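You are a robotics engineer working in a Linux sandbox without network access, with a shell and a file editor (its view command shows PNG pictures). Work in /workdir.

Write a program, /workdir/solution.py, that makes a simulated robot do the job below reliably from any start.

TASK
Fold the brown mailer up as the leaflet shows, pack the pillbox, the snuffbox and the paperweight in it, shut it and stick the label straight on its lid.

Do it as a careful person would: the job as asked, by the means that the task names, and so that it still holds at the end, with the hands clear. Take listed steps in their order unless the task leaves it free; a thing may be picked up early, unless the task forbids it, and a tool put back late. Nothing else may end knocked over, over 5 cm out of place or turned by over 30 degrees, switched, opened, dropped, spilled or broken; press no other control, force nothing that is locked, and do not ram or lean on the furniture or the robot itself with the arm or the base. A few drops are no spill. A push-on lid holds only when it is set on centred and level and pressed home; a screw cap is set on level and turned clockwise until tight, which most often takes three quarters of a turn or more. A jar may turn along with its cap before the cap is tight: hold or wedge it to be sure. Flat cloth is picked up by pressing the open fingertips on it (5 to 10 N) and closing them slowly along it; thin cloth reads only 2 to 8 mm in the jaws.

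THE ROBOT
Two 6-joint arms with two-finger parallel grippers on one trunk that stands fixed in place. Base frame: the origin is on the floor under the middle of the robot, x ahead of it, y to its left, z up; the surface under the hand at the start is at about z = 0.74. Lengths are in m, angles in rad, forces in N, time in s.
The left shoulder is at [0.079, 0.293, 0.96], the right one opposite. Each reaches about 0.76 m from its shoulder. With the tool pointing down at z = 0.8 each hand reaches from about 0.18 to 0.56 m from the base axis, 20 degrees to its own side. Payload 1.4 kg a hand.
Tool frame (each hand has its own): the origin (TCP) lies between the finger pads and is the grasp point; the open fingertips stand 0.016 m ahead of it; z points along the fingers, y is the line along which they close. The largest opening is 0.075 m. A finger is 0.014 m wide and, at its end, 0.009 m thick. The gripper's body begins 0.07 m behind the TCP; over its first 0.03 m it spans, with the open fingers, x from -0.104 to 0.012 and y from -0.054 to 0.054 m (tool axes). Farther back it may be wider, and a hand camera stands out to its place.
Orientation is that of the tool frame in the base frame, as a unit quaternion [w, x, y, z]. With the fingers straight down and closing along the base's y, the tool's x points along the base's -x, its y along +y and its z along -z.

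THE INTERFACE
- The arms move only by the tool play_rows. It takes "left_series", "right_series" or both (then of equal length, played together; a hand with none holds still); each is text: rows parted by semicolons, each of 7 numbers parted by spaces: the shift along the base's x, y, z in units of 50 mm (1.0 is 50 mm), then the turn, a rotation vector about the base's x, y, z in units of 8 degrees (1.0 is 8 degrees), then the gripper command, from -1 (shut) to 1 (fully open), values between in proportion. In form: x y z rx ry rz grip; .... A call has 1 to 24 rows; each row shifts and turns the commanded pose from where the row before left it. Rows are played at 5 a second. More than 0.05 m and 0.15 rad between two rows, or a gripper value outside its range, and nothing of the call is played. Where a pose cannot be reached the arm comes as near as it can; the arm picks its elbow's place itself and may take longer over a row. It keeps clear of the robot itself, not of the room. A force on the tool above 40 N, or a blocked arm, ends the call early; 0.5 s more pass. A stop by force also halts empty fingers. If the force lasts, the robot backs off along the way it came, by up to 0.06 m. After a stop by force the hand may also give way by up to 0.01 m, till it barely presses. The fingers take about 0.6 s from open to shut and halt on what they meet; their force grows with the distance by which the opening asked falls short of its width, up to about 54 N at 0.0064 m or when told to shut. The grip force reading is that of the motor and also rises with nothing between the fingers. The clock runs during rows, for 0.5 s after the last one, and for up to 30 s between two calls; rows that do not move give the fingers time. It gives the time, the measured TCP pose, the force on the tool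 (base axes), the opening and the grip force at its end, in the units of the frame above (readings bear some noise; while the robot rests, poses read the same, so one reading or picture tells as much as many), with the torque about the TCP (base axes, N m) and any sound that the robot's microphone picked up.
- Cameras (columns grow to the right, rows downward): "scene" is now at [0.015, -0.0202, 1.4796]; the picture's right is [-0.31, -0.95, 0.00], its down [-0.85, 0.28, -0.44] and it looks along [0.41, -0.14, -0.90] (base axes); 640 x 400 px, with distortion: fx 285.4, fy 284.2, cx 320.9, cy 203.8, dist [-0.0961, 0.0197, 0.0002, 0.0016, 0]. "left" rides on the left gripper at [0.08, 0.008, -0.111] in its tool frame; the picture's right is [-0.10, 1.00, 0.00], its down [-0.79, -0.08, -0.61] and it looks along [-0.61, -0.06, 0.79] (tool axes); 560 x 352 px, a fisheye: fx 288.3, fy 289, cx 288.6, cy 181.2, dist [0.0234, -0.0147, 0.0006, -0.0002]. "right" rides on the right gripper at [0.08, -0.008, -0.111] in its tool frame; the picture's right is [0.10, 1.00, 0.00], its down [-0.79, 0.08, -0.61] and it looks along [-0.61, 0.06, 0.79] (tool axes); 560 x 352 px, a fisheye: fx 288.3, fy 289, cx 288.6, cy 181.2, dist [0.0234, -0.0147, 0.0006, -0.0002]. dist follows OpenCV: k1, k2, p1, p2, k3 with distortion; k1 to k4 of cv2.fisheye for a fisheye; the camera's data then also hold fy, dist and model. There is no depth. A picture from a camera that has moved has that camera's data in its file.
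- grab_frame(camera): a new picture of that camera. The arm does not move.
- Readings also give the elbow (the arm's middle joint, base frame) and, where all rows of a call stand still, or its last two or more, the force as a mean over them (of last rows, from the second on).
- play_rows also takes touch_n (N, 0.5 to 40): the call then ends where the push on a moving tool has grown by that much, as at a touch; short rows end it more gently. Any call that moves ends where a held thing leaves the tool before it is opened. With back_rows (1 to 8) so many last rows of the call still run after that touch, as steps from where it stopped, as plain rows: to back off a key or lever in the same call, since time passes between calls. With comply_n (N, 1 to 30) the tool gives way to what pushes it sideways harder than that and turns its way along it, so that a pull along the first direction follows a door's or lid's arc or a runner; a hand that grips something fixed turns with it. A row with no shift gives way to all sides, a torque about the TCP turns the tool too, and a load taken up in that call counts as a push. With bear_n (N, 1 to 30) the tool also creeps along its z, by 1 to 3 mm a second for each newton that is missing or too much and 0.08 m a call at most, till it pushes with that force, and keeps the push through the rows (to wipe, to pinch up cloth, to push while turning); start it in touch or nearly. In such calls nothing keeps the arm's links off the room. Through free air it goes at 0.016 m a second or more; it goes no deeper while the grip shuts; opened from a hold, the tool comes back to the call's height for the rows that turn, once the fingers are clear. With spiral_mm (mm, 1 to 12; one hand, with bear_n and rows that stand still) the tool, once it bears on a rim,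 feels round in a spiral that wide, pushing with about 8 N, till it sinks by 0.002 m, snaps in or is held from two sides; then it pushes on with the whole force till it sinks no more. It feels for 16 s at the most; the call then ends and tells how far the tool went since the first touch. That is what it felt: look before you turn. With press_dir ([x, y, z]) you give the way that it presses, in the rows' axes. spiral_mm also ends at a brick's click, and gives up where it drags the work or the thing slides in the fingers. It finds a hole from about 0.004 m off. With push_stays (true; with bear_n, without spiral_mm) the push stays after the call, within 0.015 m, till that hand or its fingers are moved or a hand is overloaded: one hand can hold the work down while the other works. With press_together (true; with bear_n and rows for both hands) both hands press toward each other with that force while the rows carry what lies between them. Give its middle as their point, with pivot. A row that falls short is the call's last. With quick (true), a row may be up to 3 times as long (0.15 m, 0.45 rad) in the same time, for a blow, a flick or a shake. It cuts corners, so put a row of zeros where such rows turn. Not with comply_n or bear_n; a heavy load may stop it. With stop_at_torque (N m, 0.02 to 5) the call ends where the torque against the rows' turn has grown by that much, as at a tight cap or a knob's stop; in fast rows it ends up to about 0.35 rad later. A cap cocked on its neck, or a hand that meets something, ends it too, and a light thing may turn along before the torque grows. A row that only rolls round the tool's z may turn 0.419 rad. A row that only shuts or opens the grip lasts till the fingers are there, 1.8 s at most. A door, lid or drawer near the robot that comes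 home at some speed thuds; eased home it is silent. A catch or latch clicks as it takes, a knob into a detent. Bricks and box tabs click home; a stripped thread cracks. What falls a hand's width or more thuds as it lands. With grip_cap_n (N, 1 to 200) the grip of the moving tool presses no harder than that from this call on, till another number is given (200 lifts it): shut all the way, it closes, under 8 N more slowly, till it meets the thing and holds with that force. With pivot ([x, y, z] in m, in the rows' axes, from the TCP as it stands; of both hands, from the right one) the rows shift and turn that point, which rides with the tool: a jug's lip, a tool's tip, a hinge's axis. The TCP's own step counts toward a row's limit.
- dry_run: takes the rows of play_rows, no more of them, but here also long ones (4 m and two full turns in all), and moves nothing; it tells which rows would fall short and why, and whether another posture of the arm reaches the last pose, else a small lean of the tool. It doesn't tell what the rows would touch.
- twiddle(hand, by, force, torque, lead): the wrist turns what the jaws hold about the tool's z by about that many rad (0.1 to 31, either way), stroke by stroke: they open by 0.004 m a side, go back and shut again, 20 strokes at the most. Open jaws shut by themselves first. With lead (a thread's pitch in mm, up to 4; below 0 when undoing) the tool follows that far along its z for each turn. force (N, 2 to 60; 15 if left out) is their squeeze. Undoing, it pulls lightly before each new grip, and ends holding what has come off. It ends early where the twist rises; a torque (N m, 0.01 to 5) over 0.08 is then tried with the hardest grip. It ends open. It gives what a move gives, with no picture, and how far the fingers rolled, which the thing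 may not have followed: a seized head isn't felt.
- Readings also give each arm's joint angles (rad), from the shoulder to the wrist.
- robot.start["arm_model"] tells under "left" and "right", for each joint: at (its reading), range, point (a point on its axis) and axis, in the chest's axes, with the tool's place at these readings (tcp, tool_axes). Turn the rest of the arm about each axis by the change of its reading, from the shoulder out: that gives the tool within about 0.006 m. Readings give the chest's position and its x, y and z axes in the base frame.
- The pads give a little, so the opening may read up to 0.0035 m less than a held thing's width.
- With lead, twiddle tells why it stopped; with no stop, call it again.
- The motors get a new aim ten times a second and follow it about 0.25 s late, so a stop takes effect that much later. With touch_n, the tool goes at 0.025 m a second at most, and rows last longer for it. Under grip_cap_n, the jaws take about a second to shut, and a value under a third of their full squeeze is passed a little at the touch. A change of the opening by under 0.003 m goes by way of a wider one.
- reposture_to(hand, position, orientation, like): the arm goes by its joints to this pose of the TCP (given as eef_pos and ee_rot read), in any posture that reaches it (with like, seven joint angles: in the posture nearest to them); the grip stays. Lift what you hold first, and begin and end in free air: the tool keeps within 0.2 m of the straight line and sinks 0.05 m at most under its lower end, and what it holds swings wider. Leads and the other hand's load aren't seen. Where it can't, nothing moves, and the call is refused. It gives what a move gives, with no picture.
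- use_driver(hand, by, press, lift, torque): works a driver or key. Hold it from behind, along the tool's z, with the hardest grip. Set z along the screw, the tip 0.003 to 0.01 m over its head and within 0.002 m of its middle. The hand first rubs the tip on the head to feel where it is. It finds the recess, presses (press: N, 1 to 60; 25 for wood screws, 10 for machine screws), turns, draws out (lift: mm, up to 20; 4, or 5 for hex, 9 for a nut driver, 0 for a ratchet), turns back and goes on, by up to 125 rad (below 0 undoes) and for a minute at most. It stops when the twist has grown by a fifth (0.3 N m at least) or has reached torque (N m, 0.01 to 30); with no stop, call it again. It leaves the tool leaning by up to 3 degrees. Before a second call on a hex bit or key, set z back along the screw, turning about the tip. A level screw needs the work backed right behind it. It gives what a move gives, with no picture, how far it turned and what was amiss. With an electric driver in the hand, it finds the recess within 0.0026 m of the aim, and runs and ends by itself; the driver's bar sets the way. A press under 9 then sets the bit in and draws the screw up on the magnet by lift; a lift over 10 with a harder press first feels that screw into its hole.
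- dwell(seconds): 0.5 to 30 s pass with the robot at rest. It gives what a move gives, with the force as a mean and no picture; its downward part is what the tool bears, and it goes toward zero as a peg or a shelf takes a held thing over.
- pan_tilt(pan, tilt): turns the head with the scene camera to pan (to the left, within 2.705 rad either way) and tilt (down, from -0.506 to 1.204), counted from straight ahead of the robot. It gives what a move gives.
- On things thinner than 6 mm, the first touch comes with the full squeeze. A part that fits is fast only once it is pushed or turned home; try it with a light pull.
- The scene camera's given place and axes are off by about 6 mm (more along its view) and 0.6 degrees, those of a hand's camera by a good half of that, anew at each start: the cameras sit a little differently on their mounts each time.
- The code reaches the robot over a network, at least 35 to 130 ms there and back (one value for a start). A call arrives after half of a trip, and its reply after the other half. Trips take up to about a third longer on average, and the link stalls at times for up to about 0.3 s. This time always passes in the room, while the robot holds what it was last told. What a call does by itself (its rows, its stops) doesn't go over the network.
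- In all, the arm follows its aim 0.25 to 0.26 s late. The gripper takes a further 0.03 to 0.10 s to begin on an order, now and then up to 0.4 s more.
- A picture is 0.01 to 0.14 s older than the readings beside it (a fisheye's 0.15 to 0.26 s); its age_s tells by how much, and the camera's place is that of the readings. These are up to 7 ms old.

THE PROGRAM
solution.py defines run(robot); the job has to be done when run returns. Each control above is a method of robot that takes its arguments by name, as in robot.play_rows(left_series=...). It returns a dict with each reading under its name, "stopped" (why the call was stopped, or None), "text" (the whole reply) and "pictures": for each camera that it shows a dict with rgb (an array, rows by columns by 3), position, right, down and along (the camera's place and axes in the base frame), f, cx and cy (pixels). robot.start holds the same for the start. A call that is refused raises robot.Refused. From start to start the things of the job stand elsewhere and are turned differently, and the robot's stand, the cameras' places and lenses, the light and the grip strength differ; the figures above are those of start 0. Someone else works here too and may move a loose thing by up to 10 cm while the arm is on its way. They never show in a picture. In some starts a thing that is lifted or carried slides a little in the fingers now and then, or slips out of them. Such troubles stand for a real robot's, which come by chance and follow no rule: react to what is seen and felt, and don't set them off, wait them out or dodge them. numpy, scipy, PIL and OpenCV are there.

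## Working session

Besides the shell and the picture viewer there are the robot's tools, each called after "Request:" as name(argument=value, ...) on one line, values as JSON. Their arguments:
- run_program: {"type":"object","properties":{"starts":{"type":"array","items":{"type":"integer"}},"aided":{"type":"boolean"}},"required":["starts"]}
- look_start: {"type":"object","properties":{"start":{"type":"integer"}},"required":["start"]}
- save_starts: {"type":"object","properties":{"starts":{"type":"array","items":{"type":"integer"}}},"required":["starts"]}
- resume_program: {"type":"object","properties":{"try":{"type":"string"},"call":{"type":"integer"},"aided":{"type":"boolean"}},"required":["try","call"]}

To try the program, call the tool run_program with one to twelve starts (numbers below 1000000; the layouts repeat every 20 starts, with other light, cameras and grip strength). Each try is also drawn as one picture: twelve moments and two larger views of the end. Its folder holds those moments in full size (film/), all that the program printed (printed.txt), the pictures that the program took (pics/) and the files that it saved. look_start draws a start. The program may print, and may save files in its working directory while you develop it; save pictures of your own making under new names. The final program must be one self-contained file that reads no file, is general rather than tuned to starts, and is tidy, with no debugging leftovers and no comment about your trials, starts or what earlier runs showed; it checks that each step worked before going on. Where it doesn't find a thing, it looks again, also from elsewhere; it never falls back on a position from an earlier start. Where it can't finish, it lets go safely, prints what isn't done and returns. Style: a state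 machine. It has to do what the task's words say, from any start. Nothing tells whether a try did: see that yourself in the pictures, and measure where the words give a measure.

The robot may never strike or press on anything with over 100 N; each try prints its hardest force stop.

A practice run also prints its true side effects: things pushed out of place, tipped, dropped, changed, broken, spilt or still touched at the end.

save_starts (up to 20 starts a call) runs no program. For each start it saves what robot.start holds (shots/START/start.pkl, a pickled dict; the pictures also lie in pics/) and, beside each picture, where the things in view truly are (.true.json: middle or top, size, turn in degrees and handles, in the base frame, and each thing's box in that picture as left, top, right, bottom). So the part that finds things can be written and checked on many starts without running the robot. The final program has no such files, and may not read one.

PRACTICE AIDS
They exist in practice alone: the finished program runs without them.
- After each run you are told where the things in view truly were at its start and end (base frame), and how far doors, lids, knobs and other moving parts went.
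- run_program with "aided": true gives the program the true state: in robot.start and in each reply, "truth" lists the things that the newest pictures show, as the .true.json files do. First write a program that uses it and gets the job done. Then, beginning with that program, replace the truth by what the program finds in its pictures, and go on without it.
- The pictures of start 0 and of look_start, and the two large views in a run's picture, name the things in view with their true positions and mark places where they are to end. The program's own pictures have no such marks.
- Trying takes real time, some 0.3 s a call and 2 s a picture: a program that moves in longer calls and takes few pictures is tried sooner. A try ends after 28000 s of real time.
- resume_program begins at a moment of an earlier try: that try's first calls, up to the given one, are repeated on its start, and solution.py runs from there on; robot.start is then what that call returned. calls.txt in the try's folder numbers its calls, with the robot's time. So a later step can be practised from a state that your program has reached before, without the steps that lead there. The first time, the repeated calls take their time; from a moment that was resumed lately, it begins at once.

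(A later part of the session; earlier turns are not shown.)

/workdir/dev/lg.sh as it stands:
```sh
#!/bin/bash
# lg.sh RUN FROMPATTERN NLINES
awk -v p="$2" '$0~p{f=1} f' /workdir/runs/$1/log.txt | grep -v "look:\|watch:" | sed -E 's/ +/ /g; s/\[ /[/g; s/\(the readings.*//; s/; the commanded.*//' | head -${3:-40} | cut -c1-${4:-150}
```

```bash
cd /workdir; sed -n 108,156p runs/102_start181/log.txt | sed -E 's/ +/ /g; s/\[ /[/g' | cut -c1-200; echo; for r in runs/10[12]_*; do echo $r $(grep -h "press_over:2[0-9]\|press_over:1[0-9]" $r/log.txt | head -4 | sed -E 's/ +/ /g; s/\[ /[/g' | sed -n 2p | cut -c1-170) '->' $(grep -m1 "== raise_back_wall" $r/log.txt | grep -o " B=[0-9]*"); done
```

```text
== centre_blank from call 105 t=153 real=242: | (297.9 129.9 -1.3)
 114 lift_back:6 l[213 100 61] d[-1 4 -1] g0 | | (297.8 129.9 -1.3)
 115 hold_down:7 r[2 5 0] d[6 -5 3] g0 | | (298.0 130.1 -1.3)
 116 lift_edge:7 l[202 100 1] d[1 4 0] g0 r[5 6 0] d[3 -6 3] g0 | | (298.0 130.1 -1.3)
 117 lift_edge:17 l[173 100 84] d[1 0 1] g0 r[4 6 -1] d[4 -6 4] g0 | B=27 lid=13 Lw=11 | (298.0 130.2 -1.3)
 118 lift_edge:21 l[224 100 42] d[0 0 -1] g0 r[2 4 0] d[6 -4 3] g0 | B=6 lid=-2 | (298.0 130.0 -1.4)
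 119 lift_edge:7 l[205 104 2] d[-4 0 -1] g0 r[4 5 0] d[4 -5 3] g0 | B=5 lid=-2 | (298.0 130.0 -1.4)
 120 lift_edge:17 l[105 105 120] d[-2 -1 -1] g0 r[4 5 -1] d[4 -5 4] g0 | B=62 lid=12 Lw=11 | (297.9 130.1 -1.3)
 121 lift_edge:21 l[210 102 61] d[0 2 0] g0 r[3 3 0] d[5 -3 3] g0 | B=26 Lw=1 | (298.0 130.2 -1.3)
 122 lift_back:10 l[189 170 130] d[1 0 0] g0 | B=26 Lw=1 | (298.0 130.1 -1.2)
 123 lift_back:11 r[10 30 63] d[-2 0 0] g0 | B=26 Lw=1 | (297.9 130.1 -1.2)
 124 fly:3 l[-28 162 220] d[1 -1 0] g74 r[-27 162 219] d[1 -2 1] g74 | B=26 Lw=1 | (298.0 130.0 -1.2)
 126 look:3 l[-28 162 220] d[1 -1 0] g74 | B=26 Lw=1 | (298.0 130.0 -1.2)
 SEEN q196 1.4s B=23 (301.6 127.0 -1.0) err(4 -3 0.2) 
== lift_back_wall from call 113 t=187 real=293: B=26 Lw=1 | (298.0 130.0 -1.2)
 129 hold_down:7 l[-9 174 4] d[-1 -2 -1] g59 | B=26 Lw=1 | (298.0 130.1 -1.2)
 130 press_over:17 r[211 86 35] d[2 -1 0] g0 | B=26 Lw=1 | (298.0 130.1 -1.2)
 132 press_over:18 r[6 80 32] d[7 -14 -12] g0 l[-9 173 4] d[-1 -1 -1] g59 | B=143 LBe=-11 Lw=1 RBe=-11 Rw=1 | (297.8 130.1 -1.3)
 [call 133] stopped (right hand): the force on the tool passed its limit at 40 N (the readings are from after the stop); the commanded pose is now the measured one ['stopped (right hand): the force on
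 134 press_over:21 r[132 67 214] d[-25 41 -57] g0 l[-7 171 6] d[-3 1 -3] g59 | B=99 lid=1 LBe=-9 Lw=2 RBe=-15 Rw=1 | (283.0 139.9 -5.1)
 135 press_back:4 l[-13 183 112] d[3 19 -29] g59 | B=79 lid=1 LBe=-9 Lw=2 RBe=-15 Rw=1 | (267.1 135.1 2.2)
 136 fly:3 l[-29 143 249] d[2 18 -29] g74 r[-7 121 276] d[-19 38 -56] g74 | B=79 lid=1 LBe=-9 Lw=2 RBe=-10 Rw=1 | (267.0 135.1 2.2)
 139 fly:3 l[-27 162 218] d[1 -1 2] g74 r[-25 159 221] d[-1 1 -1] g74 | B=79 lid=1 LBe=-9 Lw=2 RBe=-10 Rw=1 | (267.0 135.2 2.2)
 141 look:3 l[-27 162 218] d[1 -1 2] g74 | B=79 lid=1 LBe=-9 Lw=2 RBe=-10 Rw=1 | (267.0 135.2 2.2)
 SEEN q179 1.6s B=81 LBe=-10 RBe=-10 (269.7 132.5 2.4) err(3 -3 0.3) 
== raise_back_wall from call 128 t=222 real=349: B=79 lid=1 LBe=-9 Lw=2 RBe=-10 Rw=1 | (267.0 135.2 2.2)
 144 drag_blank:15 l[-22 188 72] d[0 0 1] g0 r[-22 188 74] d[0 0 -1] g0 | B=79 lid=1 LBe=-9 Lw=2 RBe=-10 Rw=1 | (267.0 135.1 2.2)
 MOVED brown mailer 130 mm [0.397, 0.14, 0.742] -90.0 0 call 145
 146 drag_blank:16 l[151 211 61] d[1 0 2] g0 r[130 216 62] d[1 -1 1] g0 | B=79 lid=1 LBe=-9 Lw=1 RBe=-9 Rw=1 | (412.2 140.0 -0.5)
 147 fly:3 l[82 159 221] d[1 0 -1] g74 r[69 159 220] d[0 1 0] g74 | B=79 lid=1 LBe=-9 Lw=1 RBe=-9 Rw=1 | (412.2 140.0 -0.5)
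 149 look:3 l[82 160 221] d[1 0 -1] g74 | B=79 lid=1 LBe=-9 Lw=1 RBe=-9 Rw=1 | (412.3 140.0 -0.5)
 SEEN q206 0.4s B=77 LBe=-10 RBe=-10 (416.1 137.5 -0.3) err(4 -2 0.2) 
== make_room from call 143 t=237 real=378: B=79 lid=1 LBe=-9 Lw=1 RBe=-9 Rw=1 | (412.3 140.0 -0.5)
 152 lift_front:9 r[-97 66 37] d[1 -1 1] g50 | B=73 LBe=-9 Lw=1 RBe=-9 Rw=1 | (412.4 140.1 -0.5)
 153 lift_front:11 l[54 36 120] d[0 -1 0] g0 | B=73 LBe=-9 Lw=1 RBe=-9 Rw=1 | (412.4 140.1 -0.5)
 154 lift_front:12 l[122 36 96] d[0 -1 0] g0 | B=69 LBe=-8 Lw=1 RBe=-9 Rw=1 | (418.9 140.1 -1.3) t18
 155 lift_front:13 r[-44 65 31] d[0 0 -1] g50 | B=69 LBe=-8 Lw=1 RBe=-9 Rw=1 | (419.2 140.1 -1.1) t18
 156 lift_front:19 l[109 36 103] d[0 -1 2] g0 | B=69 LBe=-8 Lw=1 RBe=-9 Rw=1 | (419.2 140.1 -1.1) t18
 157 lift_front:20 r[-61 64 13] d[-2 1 0] g6 | F=35 B=62 LBe=-7 Lw=1 RBe=-9 Rw=1 Ro=1 | (408.3 138.8 -0.8) t7
 158 lift_front:21 l[38 166 138] d[1 -1 2] g0 | F=36 B=62 LBe=-7 Lw=1 RBe=-7 Rw=1 Ro=1 | (407.3 138.9 -0.4) t7
 159 lift_front:22 l[-178 260 230] d[1 1 0] g0 | F=36 B=62 LBe=-7 Lw=1 RBe=-7 Rw=1 Ro=1 | (407.2 138.8 -0.7) t7
 160 lift_front:23 r[-61 69 16] d[10 -4 2] g2 | F=86 B=63 LBe=-7 Lw=1 RBe=-7 Rw=1 | (402.8 137.0 -0.2) t7
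 162 lift_front:25 r[-62 67 13] d[1 -2 1] g2 | F=50 B=63 LBe=-7 Lw=1 RBe=-7 Rw=1 Ro=1 | (403.0 137.8 0.1) t5
 163 lift_front:26 r[-62 67 13] d[1 -2 2] g20 | F=48 B=64 LBe=-7 Lw=1 RBe=-7 Rw=1 | (402.2 137.8 0.3) t2
 164 lift_front:27 r[-96 66 71] d[2 -1 2] g20 | F=48 B=66 LBe=-7 Lw=1 RBe=-7 Rw=1 | (401.0 138.0 -0.0)
 165 fly:3 l[-70 158 221] d[0 2 -1] g75 r[-71 161 219] d[1 -1 1] g74 | F=48 B=66 LBe=-7 Lw=1 RBe=-7 Rw=1 | (401.0 138.0 0.0)
 167 look:3 l[-70 158 221] d[0 2 -1] g75 | F=48 B=66 LBe=-7 Lw=1 RBe=-7 Rw=1 | (401.0 138.0 0.0)
 SEEN q218 1.3s F=48 B=68 lid=-4 LBe=-9 RBe=-9 (404.9 134.7 0.2) err(4 -3 0.2) 
== lift_front_wall from call 151 t=275 real=441: F=48 B=66 LBe=-7 Lw=1 RBe=-7 Rw=1 | (401.0 138.0 0.0)

runs/101_start1007 119 press_over:18 r[0 77 31] d[14 -11 -11] g0 l[-12 173 5] d[2 -1 -2] g59 | B=146 lid=15 LBe=-16 RBe=-16 Rw=1 | (317.2 21.0 -0.2) -> B=152
runs/101_start1019 133 press_over:18 r[1 74 32] d[12 -8 -12] g0 l[-11 173 3] d[1 -1 0] g60 | B=144 lid=14 LBe=-12 RBe=-12 Rw=1 | (300.8 -19.4 2.9) -> B=153
runs/101_start181 138 press_over:18 r[43 91 23] d[-29 -25 -2] g0 l[-8 174 4] d[-2 -2 -1] g59 | lid=139 LFe=1 Rw=-5 | (275.1 135.0 -9.6) ->
runs/101_start182 142 press_over:18 r[4 74 36] d[-3 -8 -12] g0 l[-13 173 2] d[3 -1 1] g59 | B=144 lid=15 LBe=-11 Lw=1 RBe=-11 Rw=1 | (306.1 -5.4 2.5) -> B=153
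runs/101_start185 149 press_over:18 r[7 75 34] d[6 -9 -14] g0 l[-12 174 3] d[2 -2 0] g59 | B=144 lid=10 LBe=-12 RBe=-12 Rw=1 | (303.9 -2.9 -0.9) -> B=151
runs/101_start186 119 press_over:18 r[0 76 36] d[2 -10 -11] g0 l[-10 173 4] d[0 -1 -1] g59 | B=143 lid=21 LBe=-10 RBe=-10 | (302.9 36.2 2.7) -> B=143
runs/101_start189 135 press_over:18 r[9 78 32] d[4 -12 -11] g0 l[-9 175 4] d[-1 -3 -1] g59 | B=143 lid=4 LBe=-11 RBe=-11 Rw=1 | (293.8 121.0 2.4) -> B=149
runs/101_start190 139 press_over:18 r[7 77 32] d[7 -11 -11] g0 l[-13 173 4] d[3 -1 -1] g60 | B=144 lid=8 LBe=-12 RBe=-12 Rw=1 | (298.9 -6.9 1.3) -> B=150
runs/101_start194 119 press_over:18 r[7 79 31] d[7 -13 -11] g0 l[-10 173 3] d[0 -1 0] g59 | B=144 LBe=-13 RBe=-13 Rw=1 | (305.8 117.2 0.3) -> B=148
runs/101_start196 135 press_over:18 r[9 76 32] d[5 -10 -12] g0 l[-12 173 3] d[2 -1 0] g60 | B=143 lid=6 LBe=-11 RBe=-11 Rw=1 | (305.3 19.0 0.1) -> B=149
runs/101_start197 139 press_over:18 r[6 76 32] d[8 -10 -12] g0 l[-10 175 4] d[0 -3 -1] g60 | B=144 lid=9 LBe=-13 RBe=-14 Rw=1 | (299.2 40.8 2.0) -> B=149
runs/101_start198 132 press_over:18 r[8 77 31] d[6 -11 -10] g0 l[-12 174 3] d[2 -2 0] g59 | B=143 lid=6 LBe=-11 RBe=-11 Rw=1 | (311.7 6.0 0.7) -> B=149
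runs/102_start129 132 press_over:18 r[10 79 32] d[4 -13 -12] g0 l[-10 172 5] d[0 0 -2] g59 | B=143 lid=3 LFe=1 LBe=-10 Lw=1 Li=1 RBe=-10 Rw=1 | (305.7 122.2 3.3) -> B=148
runs/102_start141 132 press_over:18 r[6 78 33] d[8 -12 -13] g0 l[-7 174 3] d[-3 -2 0] g59 | B=143 lid=3 LBe=-10 Lw=1 RBe=-10 Rw=1 | (299.9 132.0 -0.6) -> B=148
runs/102_start149 132 press_over:18 r[8 78 33] d[5 -12 -12] g0 l[-9 174 4] d[-1 -2 -1] g59 | B=143 lid=3 LBe=-11 Lw=1 RBe=-11 Rw=1 | (306.1 124.0 2.2) -> B=148
runs/102_start169 132 press_over:18 r[14 78 32] d[0 -12 -12] g0 l[-8 174 4] d[-2 -2 -1] g59 | B=142 LBe=-9 Lw=1 RBe=-9 Rw=1 | (308.6 124.2 2.9) -> B=147
runs/102_start172 132 press_over:18 r[10 80 32] d[4 -14 -11] g0 l[-9 173 5] d[-1 -1 -2] g59 | B=143 LBe=-11 Lw=1 RBe=-11 Rw=1 | (304.3 120.7 -3.0) -> B=147
runs/102_start181 132 press_over:18 r[6 80 32] d[7 -14 -12] g0 l[-9 173 4] d[-1 -1 -1] g59 | B=143 LBe=-11 Lw=1 RBe=-11 Rw=1 | (297.8 130.1 -1.3) -> B=79
runs/102_start189 132 press_over:18 r[10 77 33] d[4 -11 -12] g0 l[-9 172 5] d[-1 0 -2] g59 | B=143 lid=5 LBe=-10 Lw=1 RBe=-10 Rw=1 | (294.0 122.2 3.1) -> B=149
runs/102_start190 139 press_over:18 r[8 75 34] d[5 -9 -14] g0 l[-15 173 3] d[5 -1 0] g59 | B=143 lid=8 LBe=-11 RBe=-11 Rw=1 | (299.3 -7.9 1.2) -> B=151
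runs/102_start196 135 press_over:18 r[8 77 33] d[6 -11 -12] g0 l[-11 173 3] d[1 -1 0] g60 | B=144 lid=9 LBe=-11 RBe=-11 Rw=1 | (306.4 19.1 -0.3) -> B=150
runs/102_start197 149 press_over:18 r[9 77 32] d[4 -11 -12] g0 l[-10 173 4] d[0 -1 -1] g60 | B=143 lid=3 LBe=-10 Lw=1 RBe=-10 | (299.6 40.1 3.1) -> B=147
runs/102_start206 119 press_over:18 r[6 77 33] d[8 -11 -12] g0 l[-10 175 3] d[0 -3 0] g59 | B=144 lid=9 LBe=-13 Lw=1 RBe=-13 Rw=1 | (297.0 38.7 2.7) -> B=150
runs/102_start214 106 press_over:18 r[8 78 32] d[6 -12 -12] g0 l[-9 173 3] d[-1 -1 0] g59 | B=143 lid=3 LBe=-11 Lw=1 RBe=-11 Rw=1 | (297.1 114.0 1.8) -> B=148
```

```bash
cd /workdir; cat src/b_rig.py; grep -n "dwell" src/*.py | cut -c1-120
```

```text
# ------------------------------------------------------------------ motion

ROW_TIME = 0.2
ROWS_PER_CALL = 24
JOINT_STIFFNESS = np.array([80, 80, 80, 10, 14, 10.0])
JOINT_DRAG = np.array([0.004, 0.005, 0.004, 0.005, 0.005, 0.004])
MOST_LEAD = 0.22
NO_PUSH = np.zeros(6)
FEEDER_SIZE = np.array([120, 118, 75]) * MM

Leg = namedtuple('Leg', 'pose gap push', defaults=(None, None))
Row = namedtuple('Row', 'joints gap push')

OUT, UP, AWAY = (0, 60, 15), (0, 10, 70), (0, 90, 90)
DETOURS = [(None, None), (OUT, None), (None, OUT), (UP, None), (None, UP),
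           (OUT, OUT), (UP, UP), (OUT, UP), (UP, OUT), (AWAY, AWAY)]


def series(steps):
    """Steps of the tool pose with gripper commands, in the form and units of the robot's rows."""
    units = np.repeat([0.05, np.radians(8), 1], [3, 3, 1])
    return '; '.join(' '.join(f'{number:.5f}' for number in step / units) for step in steps)


class Rig:
    """Moves the two hands through true poses and takes pictures with true camera poses.

    The joints are soft, so a wanted push is turned into a command that lies beyond the wanted place.
    """

    def __init__(self, robot):
        self.robot = robot
        self.reply = robot.start
        self.arms = {hand: Arm(hand, robot.start) for hand in HANDS}
        self.row = {hand: Row(self.arms[hand].home, OPENING, NO_PUSH) for hand in HANDS}
        self.command = {hand: self.arms[hand].home for hand in HANDS}
        self.heading = {hand: np.zeros(6) for hand in HANDS}
        self.scene_error = Pose()
        self.feeder = None
        self.card = np.zeros((1, 3))
        self.clicked = False

    def joints(self, hand):
        arm = self.arms[hand]
        w, x, y, z = self.reply[hand + '_ee_rot']
        tip = Pose(self.reply[hand + '_eef_pos'], Rotation.from_quat([x, y, z, w]).as_matrix()) * TIP
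        return arm.solve(tip, np.array(self.reply[hand + '_joint angles'])[JOINTS], true=False, margin=-0.1)[0]

    def tip(self, hand):
        """Where the fingertips are."""
        return self.arms[hand].true_pose(self.joints(hand))

    def aimed(self, hand):
        """Where the fingertips are meant to be."""
        return self.arms[hand].true_pose(self.row[hand].joints)

    def opening(self, hand):
        return self.reply[hand + '_finger_gap']

    def room(self, hand, poses):
        """The least room (m) that a hand has at these poses, the label feeder included."""
        hull = self.feeder.local(np.vstack([pose.apply(np.vstack([HAND_HULL, finger_hull(0)])) for pose in poses]))
        return min((np.abs(hull) - FEEDER_SIZE / 2).max(axis=1).min(), *(self.arms[hand].room(pose) for pose in poses))

    def card_room(self, poses, gap):
        """How near a hand comes to the mailer at these poses."""
        return hand_distances(poses, gap, self.card).min()

    def line(self, hand, legs, speed=0.08, spin=35.0, after=None, least=1):
        """Rows along straight legs, each a Pose or a Leg."""
        arm, last, rows = self.arms[hand], after or self.row[hand], []
        here = arm.true_pose(last.joints)
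        for leg in legs:
            goal, gap, push = leg if isinstance(leg, Leg) else Leg(leg)
            goal = goal or here
            gap = last.gap if gap is None else gap
            push = last.push if push is None else np.asarray(push, float)
            step, q = here.step_to(goal), last.joints
            seconds = max(np.linalg.norm(step[:3]) / speed, np.degrees(np.linalg.norm(step[3:])) / spin,
                          np.linalg.norm(push[:3] - last.push[:3]) / 20)
            count = max(least, int(np.ceil(seconds / ROW_TIME - 1e-6)))
            for share in np.arange(1, count + 1) / count:
                q, miss = arm.solve(here.nudged(step * share), q)
                if miss > 0.002:
                    raise OutOfReach(f'the {hand} hand cannot reach {goal.p.round(3)}')
                rows.append(Row(q, last.gap + (gap - last.gap) * share, last.push + (push - last.push) * share))
            here, last = goal, rows[-1]
        return rows

    def together(self, legs, speed=0.08):
        """Rows for {hand: legs} in which the hands end each leg at the same time."""
        rows = {hand: [self.row[hand]] for hand in legs}
        for pair in zip(*legs.values()):
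            count = max(len(self.line(hand, [leg], speed, after=rows[hand][-1])) for hand, leg in zip(legs, pair))
            for hand, leg in zip(legs, pair):
                rows[hand] += self.line(hand, [leg], speed, after=rows[hand][-1], least=count)
        return {hand: rows[hand][1:] for hand in legs}

    def turn_joints(self, hand, goal, gap, before):
        """Rows that take the hand to the goal by turning all joints evenly."""
        arm, first = self.arms[hand], before.joints
        last, miss = arm.solve(goal, first)
        if miss > 0.0001:
            last, miss = min((last, miss), arm.solve(goal, arm.home), key=lambda found: found[1])
        if miss > 0.002:
            raise OutOfReach(f'the {hand} hand cannot reach {goal.p.round(3)}')
        poses = [arm.read_pose(first + (last - first) * t) for t in np.linspace(0, 1, 9)]
        steps = np.array([a.step_to(b) for a, b in zip(poses, poses[1:])]) * 8
        count = int(max(np.linalg.norm(steps[:, :3], axis=1).max() / 0.035,
                        np.linalg.norm(steps[:, 3:], axis=1).max() / 0.12)) + 1
        return [Row(first + (last - first) * k / count, gap, NO_PUSH) for k in range(1, count + 1)]

    def swing(self, hand, goal, gap=None, after=None):
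        """Rows that take the hand to the goal through free air, by a detour if the mailer is in the way.

        The fingers open late and shut early.
        """
        arm, before, best = self.arms[hand], after or self.row[hand], (-np.inf, None)
        start, gap = arm.true_pose(before.joints), before.gap if gap is None else gap
        narrow = min(gap, before.gap)
        enough = min(0.02, self.card_room([start], narrow), self.card_room([goal], gap)) - 0.002
        for detour in DETOURS:
            stops = [pose.shifted(np.multiply(shift, (MM, SIDE[hand] * MM, MM)))
                     for pose, shift in zip((start, goal), detour) if shift]
            if any(arm.room(stop) < 0 for stop in stops):
                continue
            rows = [before]
            for stop in stops + [goal]:
                rows += self.turn_joints(hand, stop, gap, rows[-1])
            way = [arm.true_pose(q) for a, b in zip(rows, rows[1:]) for q in ((a.joints + b.joints) / 2, b.joints)]
            early = int(0.65 * (len(rows) - 1))
            room = min(self.card_room(way[:2 * early + 1], narrow), self.card_room(way[2 * early:], gap))
            if room > best[0] + 0.002:
                best = room, [row._replace(gap=narrow) for row in rows[1:early + 1]] + rows[early + 1:]
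            if room > enough:
                break
        return best[1]

    def approach(self, hand, above, gap, legs, speed=0.08):
        """Swing the hand to a pose and go on from there along straight legs."""
        rows = self.swing(hand, above, gap)
        return self.play({hand: rows + self.line(hand, legs, speed, after=rows[-1])})

    def steps(self, hand, rows):
        """The joint commands for the rows, and the steps of the tool pose and gripper commands that give them."""
        arm, commands, steps = self.arms[hand], [], []
        for row in rows:
            tip, points, axes = arm.chain(row.joints)
            self.heading[hand] = np.clip(self.heading[hand] + (row.joints - self.row[hand].joints) / 0.003, -1, 1)
            lead = np.c_[np.cross(axes, tip.p - points), axes] @ row.push / JOINT_STIFFNESS
            command = row.joints + lead / max(1.0, np.abs(lead).max() / MOST_LEAD) + self.heading[hand] * JOINT_DRAG
            command = np.clip(command, arm.limits[:, 0] + 0.012, arm.limits[:, 1] - 0.012)
            here, there = (arm.read_pose(q) * TIP.inverse() for q in (self.command[hand], command))
            steps.append(np.r_[here.step_to(there), np.clip(2 * row.gap / OPENING - 1, -1, 1)])
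            commands.append(command)
            self.row[hand], self.command[hand] = row, command
        return commands, steps

    def in_reach(self, hand, rows):
        """Whether the robot itself finds that it can play these rows."""
        kept = self.row[hand], self.command[hand], self.heading[hand]
        _, steps = self.steps(hand, rows[::-1 - len(rows) // ROWS_PER_CALL][::-1])
        self.row[hand], self.command[hand], self.heading[hand] = kept
        return 'short' not in self.robot.dry_run(**{hand + '_series': series(steps)})['text']

    def play(self, rows, carrying=False, resumes=3, **options):
        """Play {hand: rows} together. Tells whether all of them were played.

        The robot stops when something leaves a hand, and when the joints' friction adds too much to a push.
        Unless the thing was being carried or a hand is off its course, the rows then go on, a push more gently.
        """
        length = max(len(r) for r in rows.values())
        rows = {hand: r + [r[-1]] * (length - len(r)) for hand, r in rows.items()}
        commands, steps = zip(*(self.steps(hand, r) for hand, r in rows.items()))
        steps = np.array(steps)
        shifts, turns = np.linalg.norm(steps[..., :3], axis=2), np.linalg.norm(steps[..., 3:6], axis=2)
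        parts = np.maximum(shifts / 0.048, turns / 0.145).max(axis=0).astype(int) + 1
        steps[..., :6] /= parts[:, None]
        steps, source = np.repeat(steps, parts, axis=1), np.repeat(np.arange(length), parts)
        for first in range(0, steps.shape[1], ROWS_PER_CALL):
            call = {hand + '_series': series(part[first:first + ROWS_PER_CALL]) for hand, part in zip(rows, steps)}
            self.reply = self.robot.play_rows(**call, **options)
            self.clicked |= 'click' in self.reply['text']
            stop = self.reply['stopped'] or ''
            row = re.search(r'row (\d+)', stop) or re.search(r'out of reach.*?row (\d+)', self.reply['text'])
            last = source[first + int(row.group(1)) - 1] if row else length - 1
            if stop:
                rest = {hand: [self.row[hand]] for hand in HANDS if self.row[hand].push.any()}
                rest |= {hand: r[min(last + 1, length - 1):] for hand, r in rows.items()}
                on_course = all(self.is_near(hand, r[max(last - 3, 0):last + 1]) for hand, r in rows.items())
                rubbed = 'passed its limit' in stop and on_course
                for hand in HANDS:
                    self.settle(hand)
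                if rubbed:
                    rest = {hand: [row._replace(push=0.85 * row.push) for row in r] for hand, r in rest.items()}
                go_on = rubbed or 'left the tool' in stop and not carrying
                return bool(go_on and resumes) and self.play(rest, carrying, resumes - 1, **options)
            if row:
                short = re.findall(r'(\w+) hand out of reach', self.reply['text'])
                for hand, command in zip(rows, commands):
                    self.row[hand], self.command[hand] = rows[hand][last], command[last]
                    if hand in short:
                        self.settle(hand)
                return False
        return True

    def is_near(self, hand, rows, within=0.03):
        tip = self.tip(hand).p
        return min(np.linalg.norm(self.arms[hand].true_pose(row.joints).p - tip) for row in rows) < within

    def settle(self, hand):
        """After a stop, command the pose that the hand has, so that the command is known again."""
        q = self.command[hand] = self.joints(hand)
        self.row[hand] = Row(q, self.row[hand].gap, NO_PUSH)
        with suppress(self.robot.Refused):
            self.reply = self.robot.reposture_to(hand=hand, position=self.reply[hand + '_eef_pos'],
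                                                 orientation=self.reply[hand + '_ee_rot'],
                                                 like=self.reply[hand + '_joint angles'])

    def fly(self, goals, gap=None):
        """Swing the hands to {hand: pose}. A hand that doesn't get there starts afresh from where it is."""
        for _ in range(3):
            self.play({hand: self.swing(hand, goal, gap) for hand, goal in goals.items()})
            goals = {hand: goal for hand, goal in goals.items() if np.linalg.norm(self.tip(hand).p - goal.p) > 0.012}
            if not goals:
                return
            for hand in goals:
                self.settle(hand)

    def move(self, hand, legs, speed=0.08, spin=35.0, **options):
        return self.play({hand: self.line(hand, legs, speed, spin)}, **options)

    def grip(self, hand, gap, **options):
        return self.play({hand: [self.row[hand]._replace(gap=gap)]}, **options)

    def look(self, camera, steady=False):
        """A view from a camera's true pose; `steady` lets a hand come to rest first."""
        if steady:
            self.grip(camera, self.row[camera].gap)
        picture = self.robot.grab_frame(camera=camera)['pictures'][camera]
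        given = picture_pose(picture)
        if camera == 'scene':
            return View(picture, given * self.scene_error, camera)
        arm = self.arms[camera]
        q = arm.solve(given * arm.given_mount.inverse(), self.joints(camera), true=False, margin=-0.1)[0]
        view = View(picture, arm.true_pose(q) * arm.mount, camera)
        view.joints = q
        return view
src/f_walls.py:89:    rig.robot.dwell(seconds=hold)
src/f_walls.py:150:    rig.robot.dwell(seconds=3)
src/g_sides.py:68:    rig.robot.dwell(seconds=1.5)
src/g_sides.py:100:    rig.robot.dwell(seconds=2)
src/g_sides.py:121:    rig.robot.dwell(seconds=4)
src/h_lid.py:52:    rig.robot.dwell(seconds=12)
src/h_lid.py:74:    rig.robot.dwell(seconds=4)
src/h_lid.py:199:        rig.robot.dwell(seconds=6)
src/h_lid.py:215:    rig.robot.dwell(seconds=12)
```

```bash
cd /workdir; for r in runs/09[5-7]_* runs/10[12]_*; do [ -f $r/log.txt ] && echo $r $(grep -B1 "== raise_back_wall" $r/log.txt | sed -E 's/ +/ /g' | grep -o " B=[0-9]*" | tr '\n' ' ') "| F:" $(grep -B1 "== raise_front_wall" $r/log.txt | sed -E 's/ +/ /g' | grep -o " [FB]=[0-9]*" | tr '\n' ' '); done; grep -h "\[call" runs/10[12]_*/log.txt | sed -E 's/\[call [0-9]+\]//' | cut -c1-90 | sort | uniq -c | sort -rn | head -20
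```

```text
runs/095_start140 B=93 B=154 | F: F=87 B=82 F=88 B=80
runs/095_start141 B=91 B=150 | F: F=85 B=73 F=87 B=71
runs/095_start142 B=91 B=151 | F: F=87 B=74 F=88 B=72
runs/095_start143 B=84 B=142 | F: F=85 B=72 F=87 B=70
runs/095_start145 B=92 B=144 | F: F=86 B=77 F=87 B=76
runs/095_start148 B=92 B=152 | F: F=86 B=78 F=87 B=76
runs/095_start149 B=89 B=149 | F: F=86 B=73 F=87 B=71
runs/095_start151 B=93 B=153 | F: F=46 B=79 F=46 B=76 F=87 B=78 F=88 B=76
runs/095_start152 B=91 B=152 | F: F=85 B=78 F=86 B=76 F=87 B=78 F=88 B=76
runs/095_start153 B=91 B=150 | F: F=85 B=76 F=86 B=74 F=87 B=76 F=89 B=74
runs/095_start158 B=92 B=153 | F: F=86 B=81 F=87 B=79
runs/095_start159 B=93 B=154 | F: F=86 B=79 F=87 B=78
runs/096_start160 B=92 B=152 | F: F=86 B=76 F=88 B=75
runs/096_start162 B=90 B=150 | F: F=86 B=75 F=87 B=73
runs/096_start164 B=92 B=153 | F: F=86 B=76 F=87 B=75
runs/096_start166 B=91 B=151 | F: F=87 B=75 F=88 B=73
runs/096_start167 B=93 B=153 | F: F=85 B=79 F=86 B=78
runs/096_start169 B=91 B=151 | F: F=85 B=76 F=87 B=74
runs/096_start170 B=91 B=151 | F: F=86 B=75 F=88 B=74
runs/096_start172 B=91 B=151 | F: F=86 B=75 F=87 B=73
runs/096_start174 B=91 B=151 | F: F=85 B=76 F=86 B=74
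runs/096_start176 B=92 B=152 | F: F=87 B=76 F=87 B=74
runs/096_start177 B=91 B=151 | F: F=85 B=80 F=87 B=78
runs/096_start178 B=91 B=151 | F: F=86 B=75 F=87 B=72
runs/101_start1007 B=92 B=152 | F: F=85 B=80 F=87 B=78
runs/101_start1019 B=92 B=153 | F: F=85 B=81 F=86 B=79 F=88 B=81 F=88 B=79
runs/101_start181 B=11 B=11 B=11 B=10 B=10 B=10 B=10 B=10 B=10 B=10 B=10 B=10 B=10 B=10 B=10 B=10 B=10 | F:
runs/101_start182 B=92 B=153 | F: F=86 B=77 F=87 B=75
runs/101_start185 B=91 B=151 | F: F=86 B=78 F=87 B=76
runs/101_start186 B=92 B=143 | F: F=86 B=76 F=87 B=75
runs/101_start189 B=89 B=149 | F: F=85 B=77 F=87 B=74
runs/101_start190 B=91 B=150 | F: F=86 B=77 F=88 B=74
runs/101_start194 B=89 B=148 | F: F=85 B=73 F=86 B=71
runs/101_start196 B=90 B=149 | F: F=86 B=74 F=87 B=72
runs/101_start197 B=90 B=149 | F: F=86 B=74 F=87 B=72
runs/101_start198 B=89 B=149 | F: F=85 B=73 F=87 B=71
runs/102_start129 B=88 B=148 | F: F=86 B=73 F=88 B=71
runs/102_start141 B=89 B=148 | F: F=85 B=74 F=87 B=71
runs/102_start149 B=88 B=148 | F: F=87 B=73 F=87 B=71
runs/102_start169 B=87 B=147 | F: F=86 B=72 F=87 B=70
runs/102_start172 B=88 B=147 | F: F=86 B=74 F=87 B=71
runs/102_start181 B=81 B=79 | F: F=86 B=68 F=87 B=66
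runs/102_start189 B=89 B=149 | F: F=86 B=76 F=87 B=74
runs/102_start190 B=91 B=151 | F: F=86 B=75 F=87 B=73
runs/102_start196 B=90 B=150 | F: F=85 B=75 F=87 B=73
runs/102_start197 B=89 B=147 | F: F=85 B=74 F=86 B=72
runs/102_start206 B=90 B=150 | F: F=85 B=76 F=87 B=74
runs/102_start214 B=88 B=148 | F: F=85 B=72 F=87 B=70
     44     None ['heard: click']
     16     None ["right hand out of reach, approached as far as the arm can: row 9 (row 9: the ar
     11     stopped in row 3 (right hand): the held thing left the tool; the commanded pose is now
     10     stopped in row 3 (left hand): the held thing left the tool; the commanded pose is now 
      9     stopped in row 5 (right hand): the held thing left the tool; the commanded pose is now
      3     stopped in row 1 (right hand): the held thing left the tool; the commanded pose is now
      2     stopped in row 7 (right hand): the held thing left the tool; the commanded pose is now
      2     stopped in row 7 (left hand): the force on the tool passed its limit at 40 N (the read
      2     stopped in row 4 (right hand): the held thing left the tool; the commanded pose is now
      2     stopped in row 4 (left hand): the force on the tool passed its limit at 40 N (the read
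      2     stopped in row 20 (left hand): the force on the tool passed its limit at 40 N (the rea
      2     None ["left hand out of reach, approached as far as the arm can: row 1 (row 1: the arm
      1     stopped in row 8 (left hand): the force on the tool passed its limit at 40 N (the read
      1     stopped in row 7 (right hand): the force on the tool passed its limit at 40 N (the rea
      1     stopped in row 24 (left hand): the force on the tool passed its limit at 40 N (the rea
      1     stopped in row 23 (left hand): the force on the tool passed its limit at 40 N (the rea
      1     stopped in row 2 (right hand): the held thing left the tool; the commanded pose is now
      1     stopped in row 14 (left hand): the force on the tool passed its limit at 40 N (the rea
      1     stopped in row 12 (left hand): the force on the tool passed its limit at 40 N (the rea
      1     stopped in row 10 (right hand): the held thing left the tool; the commanded pose is no
```

```bash
cd /workdir; for r in 102_start214 102_start189 102_start172 102_start141; do echo "#### $r"; dev/lg.sh $r "== fold_wings.*Rw=[789]" 34 170 | sed -E 's/[LR][FB]?[eoti]=-?[0-9]+ //g'; done
```

```text
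#### 102_start214
== fold_wings from call 400 t=813 real=1233: F=89 B=85 tuck=-1 Lw=86 Rw=86 | (390.0 28.8 0.6)
 415 fold_tuck:12 r[64 36 164] d[-2 -1 0] g43 | F=89 B=85 tuck=-1 Lw=86 Rw=86 | (390.0 28.8 0.6)
 416 fold_tuck:13 r[63 38 163] d[0 -3 0] g2 | F=89 B=85 lid=3 tuck=4 Lw=86 Rw=86 | (391.0 28.6 0.6)
 417 fold_tuck:14 r[63 38 163] d[0 -3 0] g2 | F=89 B=85 lid=3 tuck=4 Lw=86 Rw=86 | (391.2 28.6 0.4)
 418 fold_tuck:16 r[56 38 154] d[-2 -3 3] g2 | F=89 B=84 lid=4 tuck=82 Lw=86 Rw=86 | (392.0 29.0 0.0)
 420 fold_tuck:18 r[58 39 160] d[-1 -4 1] g2 | F=89 B=84 lid=3 tuck=48 Lw=86 Rw=86 | (390.0 28.4 -0.1)
 421 fold_tuck:19 r[58 38 160] d[-1 -3 1] g30 | F=89 B=84 lid=1 tuck=46 Lw=86 Rw=86 | (390.0 28.4 -0.1)
 422 fold_tuck:20 r[13 36 206] d[0 -1 -1] g30 | F=89 B=84 lid=1 tuck=46 Lw=86 Rw=86 | (390.0 28.4 -0.1)
 423 fly:3 l[-69 161 217] d[-1 -1 3] g74 r[-70 159 220] d[0 1 0] g75 | F=89 B=84 lid=1 tuck=46 Lw=86 Rw=86 | (390.0 28.4 0.0)
 SEEN q323 2.6s F=88 B=82 lid=7 tuck=57 Lw=84 Rw=86 (396.5 38.4 0.1) err(6 10 0.1) tuck 57/46
== fold_tuck from call 414 t=839 real=1278: F=89 B=84 lid=1 tuck=46 Lw=86 Rw=86 | (390.0 28.4 0.0)
 428 hold_down:7 l[-67 49 1] d[7 -1 2] g0 | F=89 B=84 lid=1 tuck=46 Lw=86 Rw=86 | (390.0 28.4 -0.1)
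 429 wedge_tuck:13 r[63 5 191] d[-2 0 -2] g61 | F=89 B=84 lid=1 tuck=46 Lw=86 Rw=86 | (389.8 28.6 -0.2)
 430 wedge_tuck:14 r[45 15 122] d[-20 -10 14] g34 | F=89 B=84 lid=-2 tuck=46 Lw=86 Rw=86 | (386.9 29.4 -1.7)
 FELT [-11 139 34 49]
 FELT [-11 139 34 49]
 FELT [-11 139 34 49]
 FELT [-11 139 34 49]
 FELT [-11 139 34 49]
 431 lower_lid:17 r[12 14 114] d[-5 -9 2] g35 | F=89 B=91 lid=13 tuck=45 Lw=86 Rw=86 | (386.8 29.6 -1.4)
 FELT [19 134 34 45]
 FELT [19 134 34 45]
 432 lower_lid:17 r[-6 12 96] d[-8 -7 -2] g35 | F=89 B=91 lid=36 tuck=48 Lw=86 Rw=86 | (387.6 30.0 -2.1)
 FELT [40 135 33 47]
 433 close_lid:13 l[-88 94 59] d[1 1 3] g0 | F=89 B=91 lid=36 tuck=48 Lw=86 Rw=86 | (387.8 30.1 -2.2)
 434 fly:3 l[-71 160 220] d[1 0 0] g74 | F=89 B=91 lid=36 tuck=47 Lw=86 Rw=86 | (388.0 30.2 -2.4)
 FELT [41 134 33 46]
 FELT [32 144 40 55]
 FELT [48 121 25 38]
 FELT [22 151 46 64]
 FELT [53 103 16 33]
 GLANCE (396.5 38.4 0.1) -> (394.2 41.9 -1.7) true (387.9 30.1 -2.1)
 FELT [39 137 35 48]
 FELT [39 137 35 48]
#### 102_start189
== fold_wings from call 408 t=808 real=1212: F=89 B=86 lid=1 tuck=-1 Lw=85 Rw=85 | (388.4 41.0 3.9)
 423 fold_tuck:12 r[58 34 167] d[-1 1 -3] g43 | F=89 B=86 lid=1 tuck=-1 Lw=85 Rw=85 | (388.3 41.0 3.9)
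 424 fold_tuck:13 r[58 35 165] d[0 0 -1] g2 | F=89 B=86 lid=3 tuck=4 Lw=85 Rw=85 | (390.1 41.1 4.0)
 425 fold_tuck:14 r[58 35 165] d[0 0 -2] g2 | F=89 B=86 lid=3 tuck=4 Lw=85 Rw=85 | (390.1 41.1 4.0)
 426 fold_tuck:16 r[50 34 155] d[0 1 2] g2 | F=89 B=85 lid=4 tuck=81 Lw=85 Rw=85 | (389.9 40.8 4.1)
 428 fold_tuck:18 r[53 36 161] d[-1 -1 0] g2 | F=89 B=85 lid=3 tuck=48 Lw=85 Rw=85 | (388.8 41.1 3.5)
 429 fold_tuck:19 r[54 35 162] d[-1 0 0] g29 | F=89 B=85 lid=1 tuck=46 Lw=85 Rw=85 | (388.8 41.1 3.5)
 430 fold_tuck:20 r[10 35 206] d[-1 0 0] g29 | F=89 B=85 lid=1 tuck=46 Lw=85 Rw=85 | (388.8 41.1 3.5)
 431 fly:3 l[-69 160 220] d[-1 0 0] g74 r[-69 161 220] d[-1 -1 0] g74 | F=89 B=85 lid=1 tuck=46 Lw=85 Rw=85 | (388.8 41.0 3.6)
 SEEN q324 2.0s F=88 B=85 tuck=46 Lw=83 Rw=85 (395.9 41.4 3.2) err(7 0 -0.4) 
== fold_tuck from call 422 t=833 real=1253: F=89 B=85 lid=1 tuck=46 Lw=85 Rw=85 | (388.8 41.0 3.6)
 436 hold_down:7 l[-68 50 2] d[8 -2 1] g0 | F=89 B=85 lid=1 tuck=46 Lw=85 Rw=85 | (388.7 41.0 3.6)
 437 wedge_tuck:13 r[66 4 203] d[2 1 -8] g61 | F=89 B=85 lid=1 tuck=46 Lw=85 Rw=85 | (388.6 40.9 3.5)
 [call 438] stopped in row 10 (right hand): the held thing left the tool
 441 wedge_tuck:14 l[-67 52 2] d[7 -4 2] g0 r[42 13 121] d[-15 -8 16] g35 | F=89 B=88 lid=-4 tuck=136 Lw=85 Rw=85 | (389.0 38.3 3.0)
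 441 wedge_tuck:14 r[42 13 121] d[-15 -8 16] g35 | F=89 B=88 lid=-4 tuck=136 Lw=85 Rw=85 | (389.0 38.3 3.0)
 FELT [-8 139 36 50]
 FELT [-8 139 36 50]
 FELT [-8 139 36 50]
 FELT [-8 139 36 50]
 FELT [-8 139 36 50]
 442 lower_lid:17 r[10 13 110] d[-3 -8 7] g35 | F=89 B=91 lid=12 tuck=137 Lw=85 Rw=85 | (383.2 38.1 2.2) t1
 FELT [22 135 37 46]
 FELT [22 135 37 46]
 443 lower_lid:17 r[-9 12 91] d[-5 -7 3] g35 | F=89 B=91 lid=36 tuck=137 Lw=85 Rw=86 | (383.0 38.0 2.0) t1
 FELT [45 134 35 46]
 444 close_lid:13 l[-87 97 61] d[-1 -2 1] g0 | F=89 B=91 lid=37 tuck=137 Lw=86 Rw=86 | (381.8 37.9 1.3)
 445 fly:3 l[-72 161 217] d[2 -1 3] g74 | F=89 B=91 lid=37 tuck=137 Lw=86 Rw=86 | (381.7 37.9 1.4)
 FELT [46 133 35 45]
 FELT [38 143 43 55]
 FELT [52 119 26 37]
 FELT [27 150 49 65]
 FELT [57 100 16 32]
 GLANCE (395.9 41.4 3.2) -> (389.2 40.1 1.4) true (381.7 37.9 1.4)
#### 102_start172
== fold_wings from call 404 t=826 real=1207: F=89 B=85 tuck=-4 Lw=86 Rw=85 | (402.0 35.9 1.2)
 419 fold_tuck:12 r[61 35 161] d[1 0 3] g44 | F=89 B=85 tuck=-4 Lw=86 Rw=85 | (402.0 36.0 1.2)
 420 fold_tuck:13 r[61 36 164] d[1 -1 -1] g1 | F=89 B=85 lid=3 tuck=3 Lw=86 Rw=85 | (403.0 36.0 1.2)
 421 fold_tuck:14 r[61 36 164] d[1 -1 -1] g1 | F=89 B=85 lid=3 tuck=3 Lw=86 Rw=85 | (403.0 36.0 1.2)
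 422 fold_tuck:16 r[55 35 154] d[0 0 3] g1 | F=89 B=83 lid=4 tuck=82 Lw=86 Rw=85 | (403.6 36.1 0.9)
 424 fold_tuck:18 r[58 37 160] d[-1 -2 1] g1 | F=89 B=83 lid=3 tuck=49 Lw=86 Rw=85 | (402.0 36.5 1.2)
 425 fold_tuck:19 r[57 36 160] d[0 -1 1] g29 | F=89 B=84 lid=1 tuck=46 Lw=86 Rw=85 | (402.1 36.4 1.1)
 426 fold_tuck:20 r[12 35 204] d[0 0 1] g29 | F=89 B=84 lid=1 tuck=46 Lw=86 Rw=85 | (402.1 36.4 1.1)
 427 fly:3 l[-70 161 218] d[0 -1 2] g74 r[-71 161 219] d[1 -1 1] g75 | F=89 B=84 lid=1 tuck=46 Lw=86 Rw=85 | (402.1 36.4 1.1)
 SEEN q328 2.3s F=89 B=82 tuck=45 Lw=84 Rw=84 (400.8 39.8 1.1) err(-1 3 -0.1) 
== fold_tuck from call 418 t=852 real=1255: F=89 B=84 lid=1 tuck=46 Lw=86 Rw=85 | (402.1 36.4 1.1)
 432 hold_down:7 l[-65 51 2] d[5 -3 2] g0 | F=89 B=84 lid=1 tuck=46 Lw=86 Rw=85 | (402.1 36.4 1.0)
 433 wedge_tuck:13 r[73 5 197] d[-1 0 -1] g61 | F=89 B=84 lid=1 tuck=46 Lw=86 Rw=85 | (402.0 36.3 0.9)
 434 wedge_tuck:14 r[41 6 134] d[-13 -1 4] g35 | F=89 B=84 lid=6 tuck=127 Lw=86 Rw=85 | (402.0 36.3 0.9)
 FELT [-6 126 24 41]
 FELT [-6 126 24 41]
 FELT [-6 126 24 41]
 FELT [-6 126 24 41]
 FELT [-6 126 24 41]
 435 lower_lid:17 r[4 17 103] d[2 -12 17] g26 | F=89 B=91 lid=22 tuck=151 Lw=86 Rw=85 | (395.4 29.9 -4.7)
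 FELT [34 144 38 39]
 FELT [34 144 38 39]
 436 lower_lid:17 r[-12 16 91] d[-4 -11 5] g33 | F=89 B=91 lid=37 tuck=142 Lw=86 Rw=87 | (393.2 29.3 -5.8) t3
 FELT [48 134 31 43]
 437 close_lid:13 l[-88 98 63] d[0 -3 -1] g0 | F=89 B=91 lid=37 tuck=138 Lw=87 Rw=87 | (384.5 32.9 -4.3) t1
 438 fly:3 l[-72 161 217] d[2 -1 3] g74 | F=89 B=91 lid=38 tuck=139 Lw=87 Rw=87 | (382.8 33.3 -5.1)
 FELT [54 125 29 40]
 FELT [47 137 38 49]
 FELT [59 107 19 34]
 FELT [39 146 46 59]
 FELT [62 85 8 32]
 GLANCE (400.8 39.8 1.1) -> (381.5 38.4 -4.4) true (382.5 33.3 -4.9)
 FELT [42 144 44 56]
 FELT [42 144 44 56]
#### 102_start141
== fold_wings from call 419 t=869 real=1283: F=90 B=84 tuck=-1 Lw=85 Rw=85 | (392.9 50.4 2.9)
 434 fold_tuck:12 r[62 36 160] d[0 -1 4] g43 | F=90 B=85 tuck=-1 Lw=85 Rw=85 | (392.9 50.3 2.9)
 435 fold_tuck:13 r[63 37 163] d[-1 -2 0] g1 | F=90 B=85 lid=3 tuck=3 Lw=85 Rw=85 | (395.0 50.4 2.5)
 436 fold_tuck:14 r[63 37 163] d[-1 -2 0] g1 | F=90 B=85 lid=3 tuck=3 Lw=85 Rw=85 | (395.0 50.4 2.5)
 437 fold_tuck:16 r[56 38 155] d[-1 -3 2] g1 | F=90 B=84 lid=4 tuck=82 Lw=85 Rw=85 | (394.3 50.0 3.1)
 439 fold_tuck:18 r[58 38 161] d[-1 -3 0] g1 | F=90 B=84 lid=3 tuck=48 Lw=85 Rw=85 | (393.2 50.0 2.3)
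 440 fold_tuck:19 r[57 38 160] d[0 -3 1] g30 | F=90 B=84 lid=1 tuck=46 Lw=85 Rw=85 | (392.9 50.0 2.4)
 441 fold_tuck:20 r[12 36 204] d[2 -1 1] g30 | F=90 B=84 lid=1 tuck=46 Lw=85 Rw=85 | (392.9 50.0 2.4)
 442 fly:3 l[-72 159 217] d[2 1 3] g75 r[-70 162 220] d[0 -2 0] g75 | F=90 B=84 lid=1 tuck=46 Lw=85 Rw=85 | (393.0 49.9 2.4)
 SEEN q328 2.0s F=89 B=83 tuck=47 Lw=83 Rw=85 (394.7 45.6 2.3) err(2 -4 -0.1) 
== fold_tuck from call 433 t=896 real=1327: F=90 B=84 lid=1 tuck=46 Lw=85 Rw=85 | (393.0 49.9 2.4)
 447 hold_down:7 l[-64 50 1] d[5 -2 3] g0 | F=90 B=84 lid=1 tuck=46 Lw=85 Rw=85 | (392.9 49.8 2.4)
 448 wedge_tuck:13 r[70 5 195] d[0 0 -1] g61 | F=90 B=84 lid=1 tuck=46 Lw=85 Rw=85 | (392.8 49.8 2.3)
 449 wedge_tuck:14 r[40 6 134] d[-13 -1 4] g35 | F=90 B=85 lid=6 tuck=126 Lw=85 Rw=85 | (392.9 49.8 2.3)
 FELT [-5 126 24 40]
 FELT [-5 126 24 40]
 FELT [-5 126 24 40]
 FELT [-5 126 24 40]
 FELT [-5 126 24 40]
 450 lower_lid:17 r[-4 9 106] d[10 -4 14] g35 | F=90 B=85 lid=32 tuck=131 Lw=86 Rw=85 | (391.8 47.4 2.0)
 FELT [35 126 33 39]
 FELT [35 126 33 39]
 451 lower_lid:17 r[-23 11 81] d[6 -6 15] g35 | F=90 B=85 lid=56 tuck=131 Lw=88 Rw=88 | (390.0 44.2 0.0)
 FELT [59 122 30 37]
 452 close_lid:13 l[-89 95 60] d[1 0 2] g0 | F=90 B=91 lid=56 tuck=131 Lw=88 Rw=88 | (390.0 44.2 0.0)
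 453 fly:3 l[-72 160 217] d[2 0 3] g75 | F=90 B=91 lid=56 tuck=131 Lw=88 Rw=88 | (390.0 44.2 0.0)
 FELT [59 121 29 37]
 FELT [53 135 39 45]
 FELT [63 101 18 32]
 FELT [46 144 48 56]
 FELT [67 78 8 31]
 GLANCE (394.7 45.6 2.3) -> (391.0 41.7 0.5) true (390.0 44.2 0.0)
 FELT [57 126 32 39]
 FELT [57 126 32 39]
```

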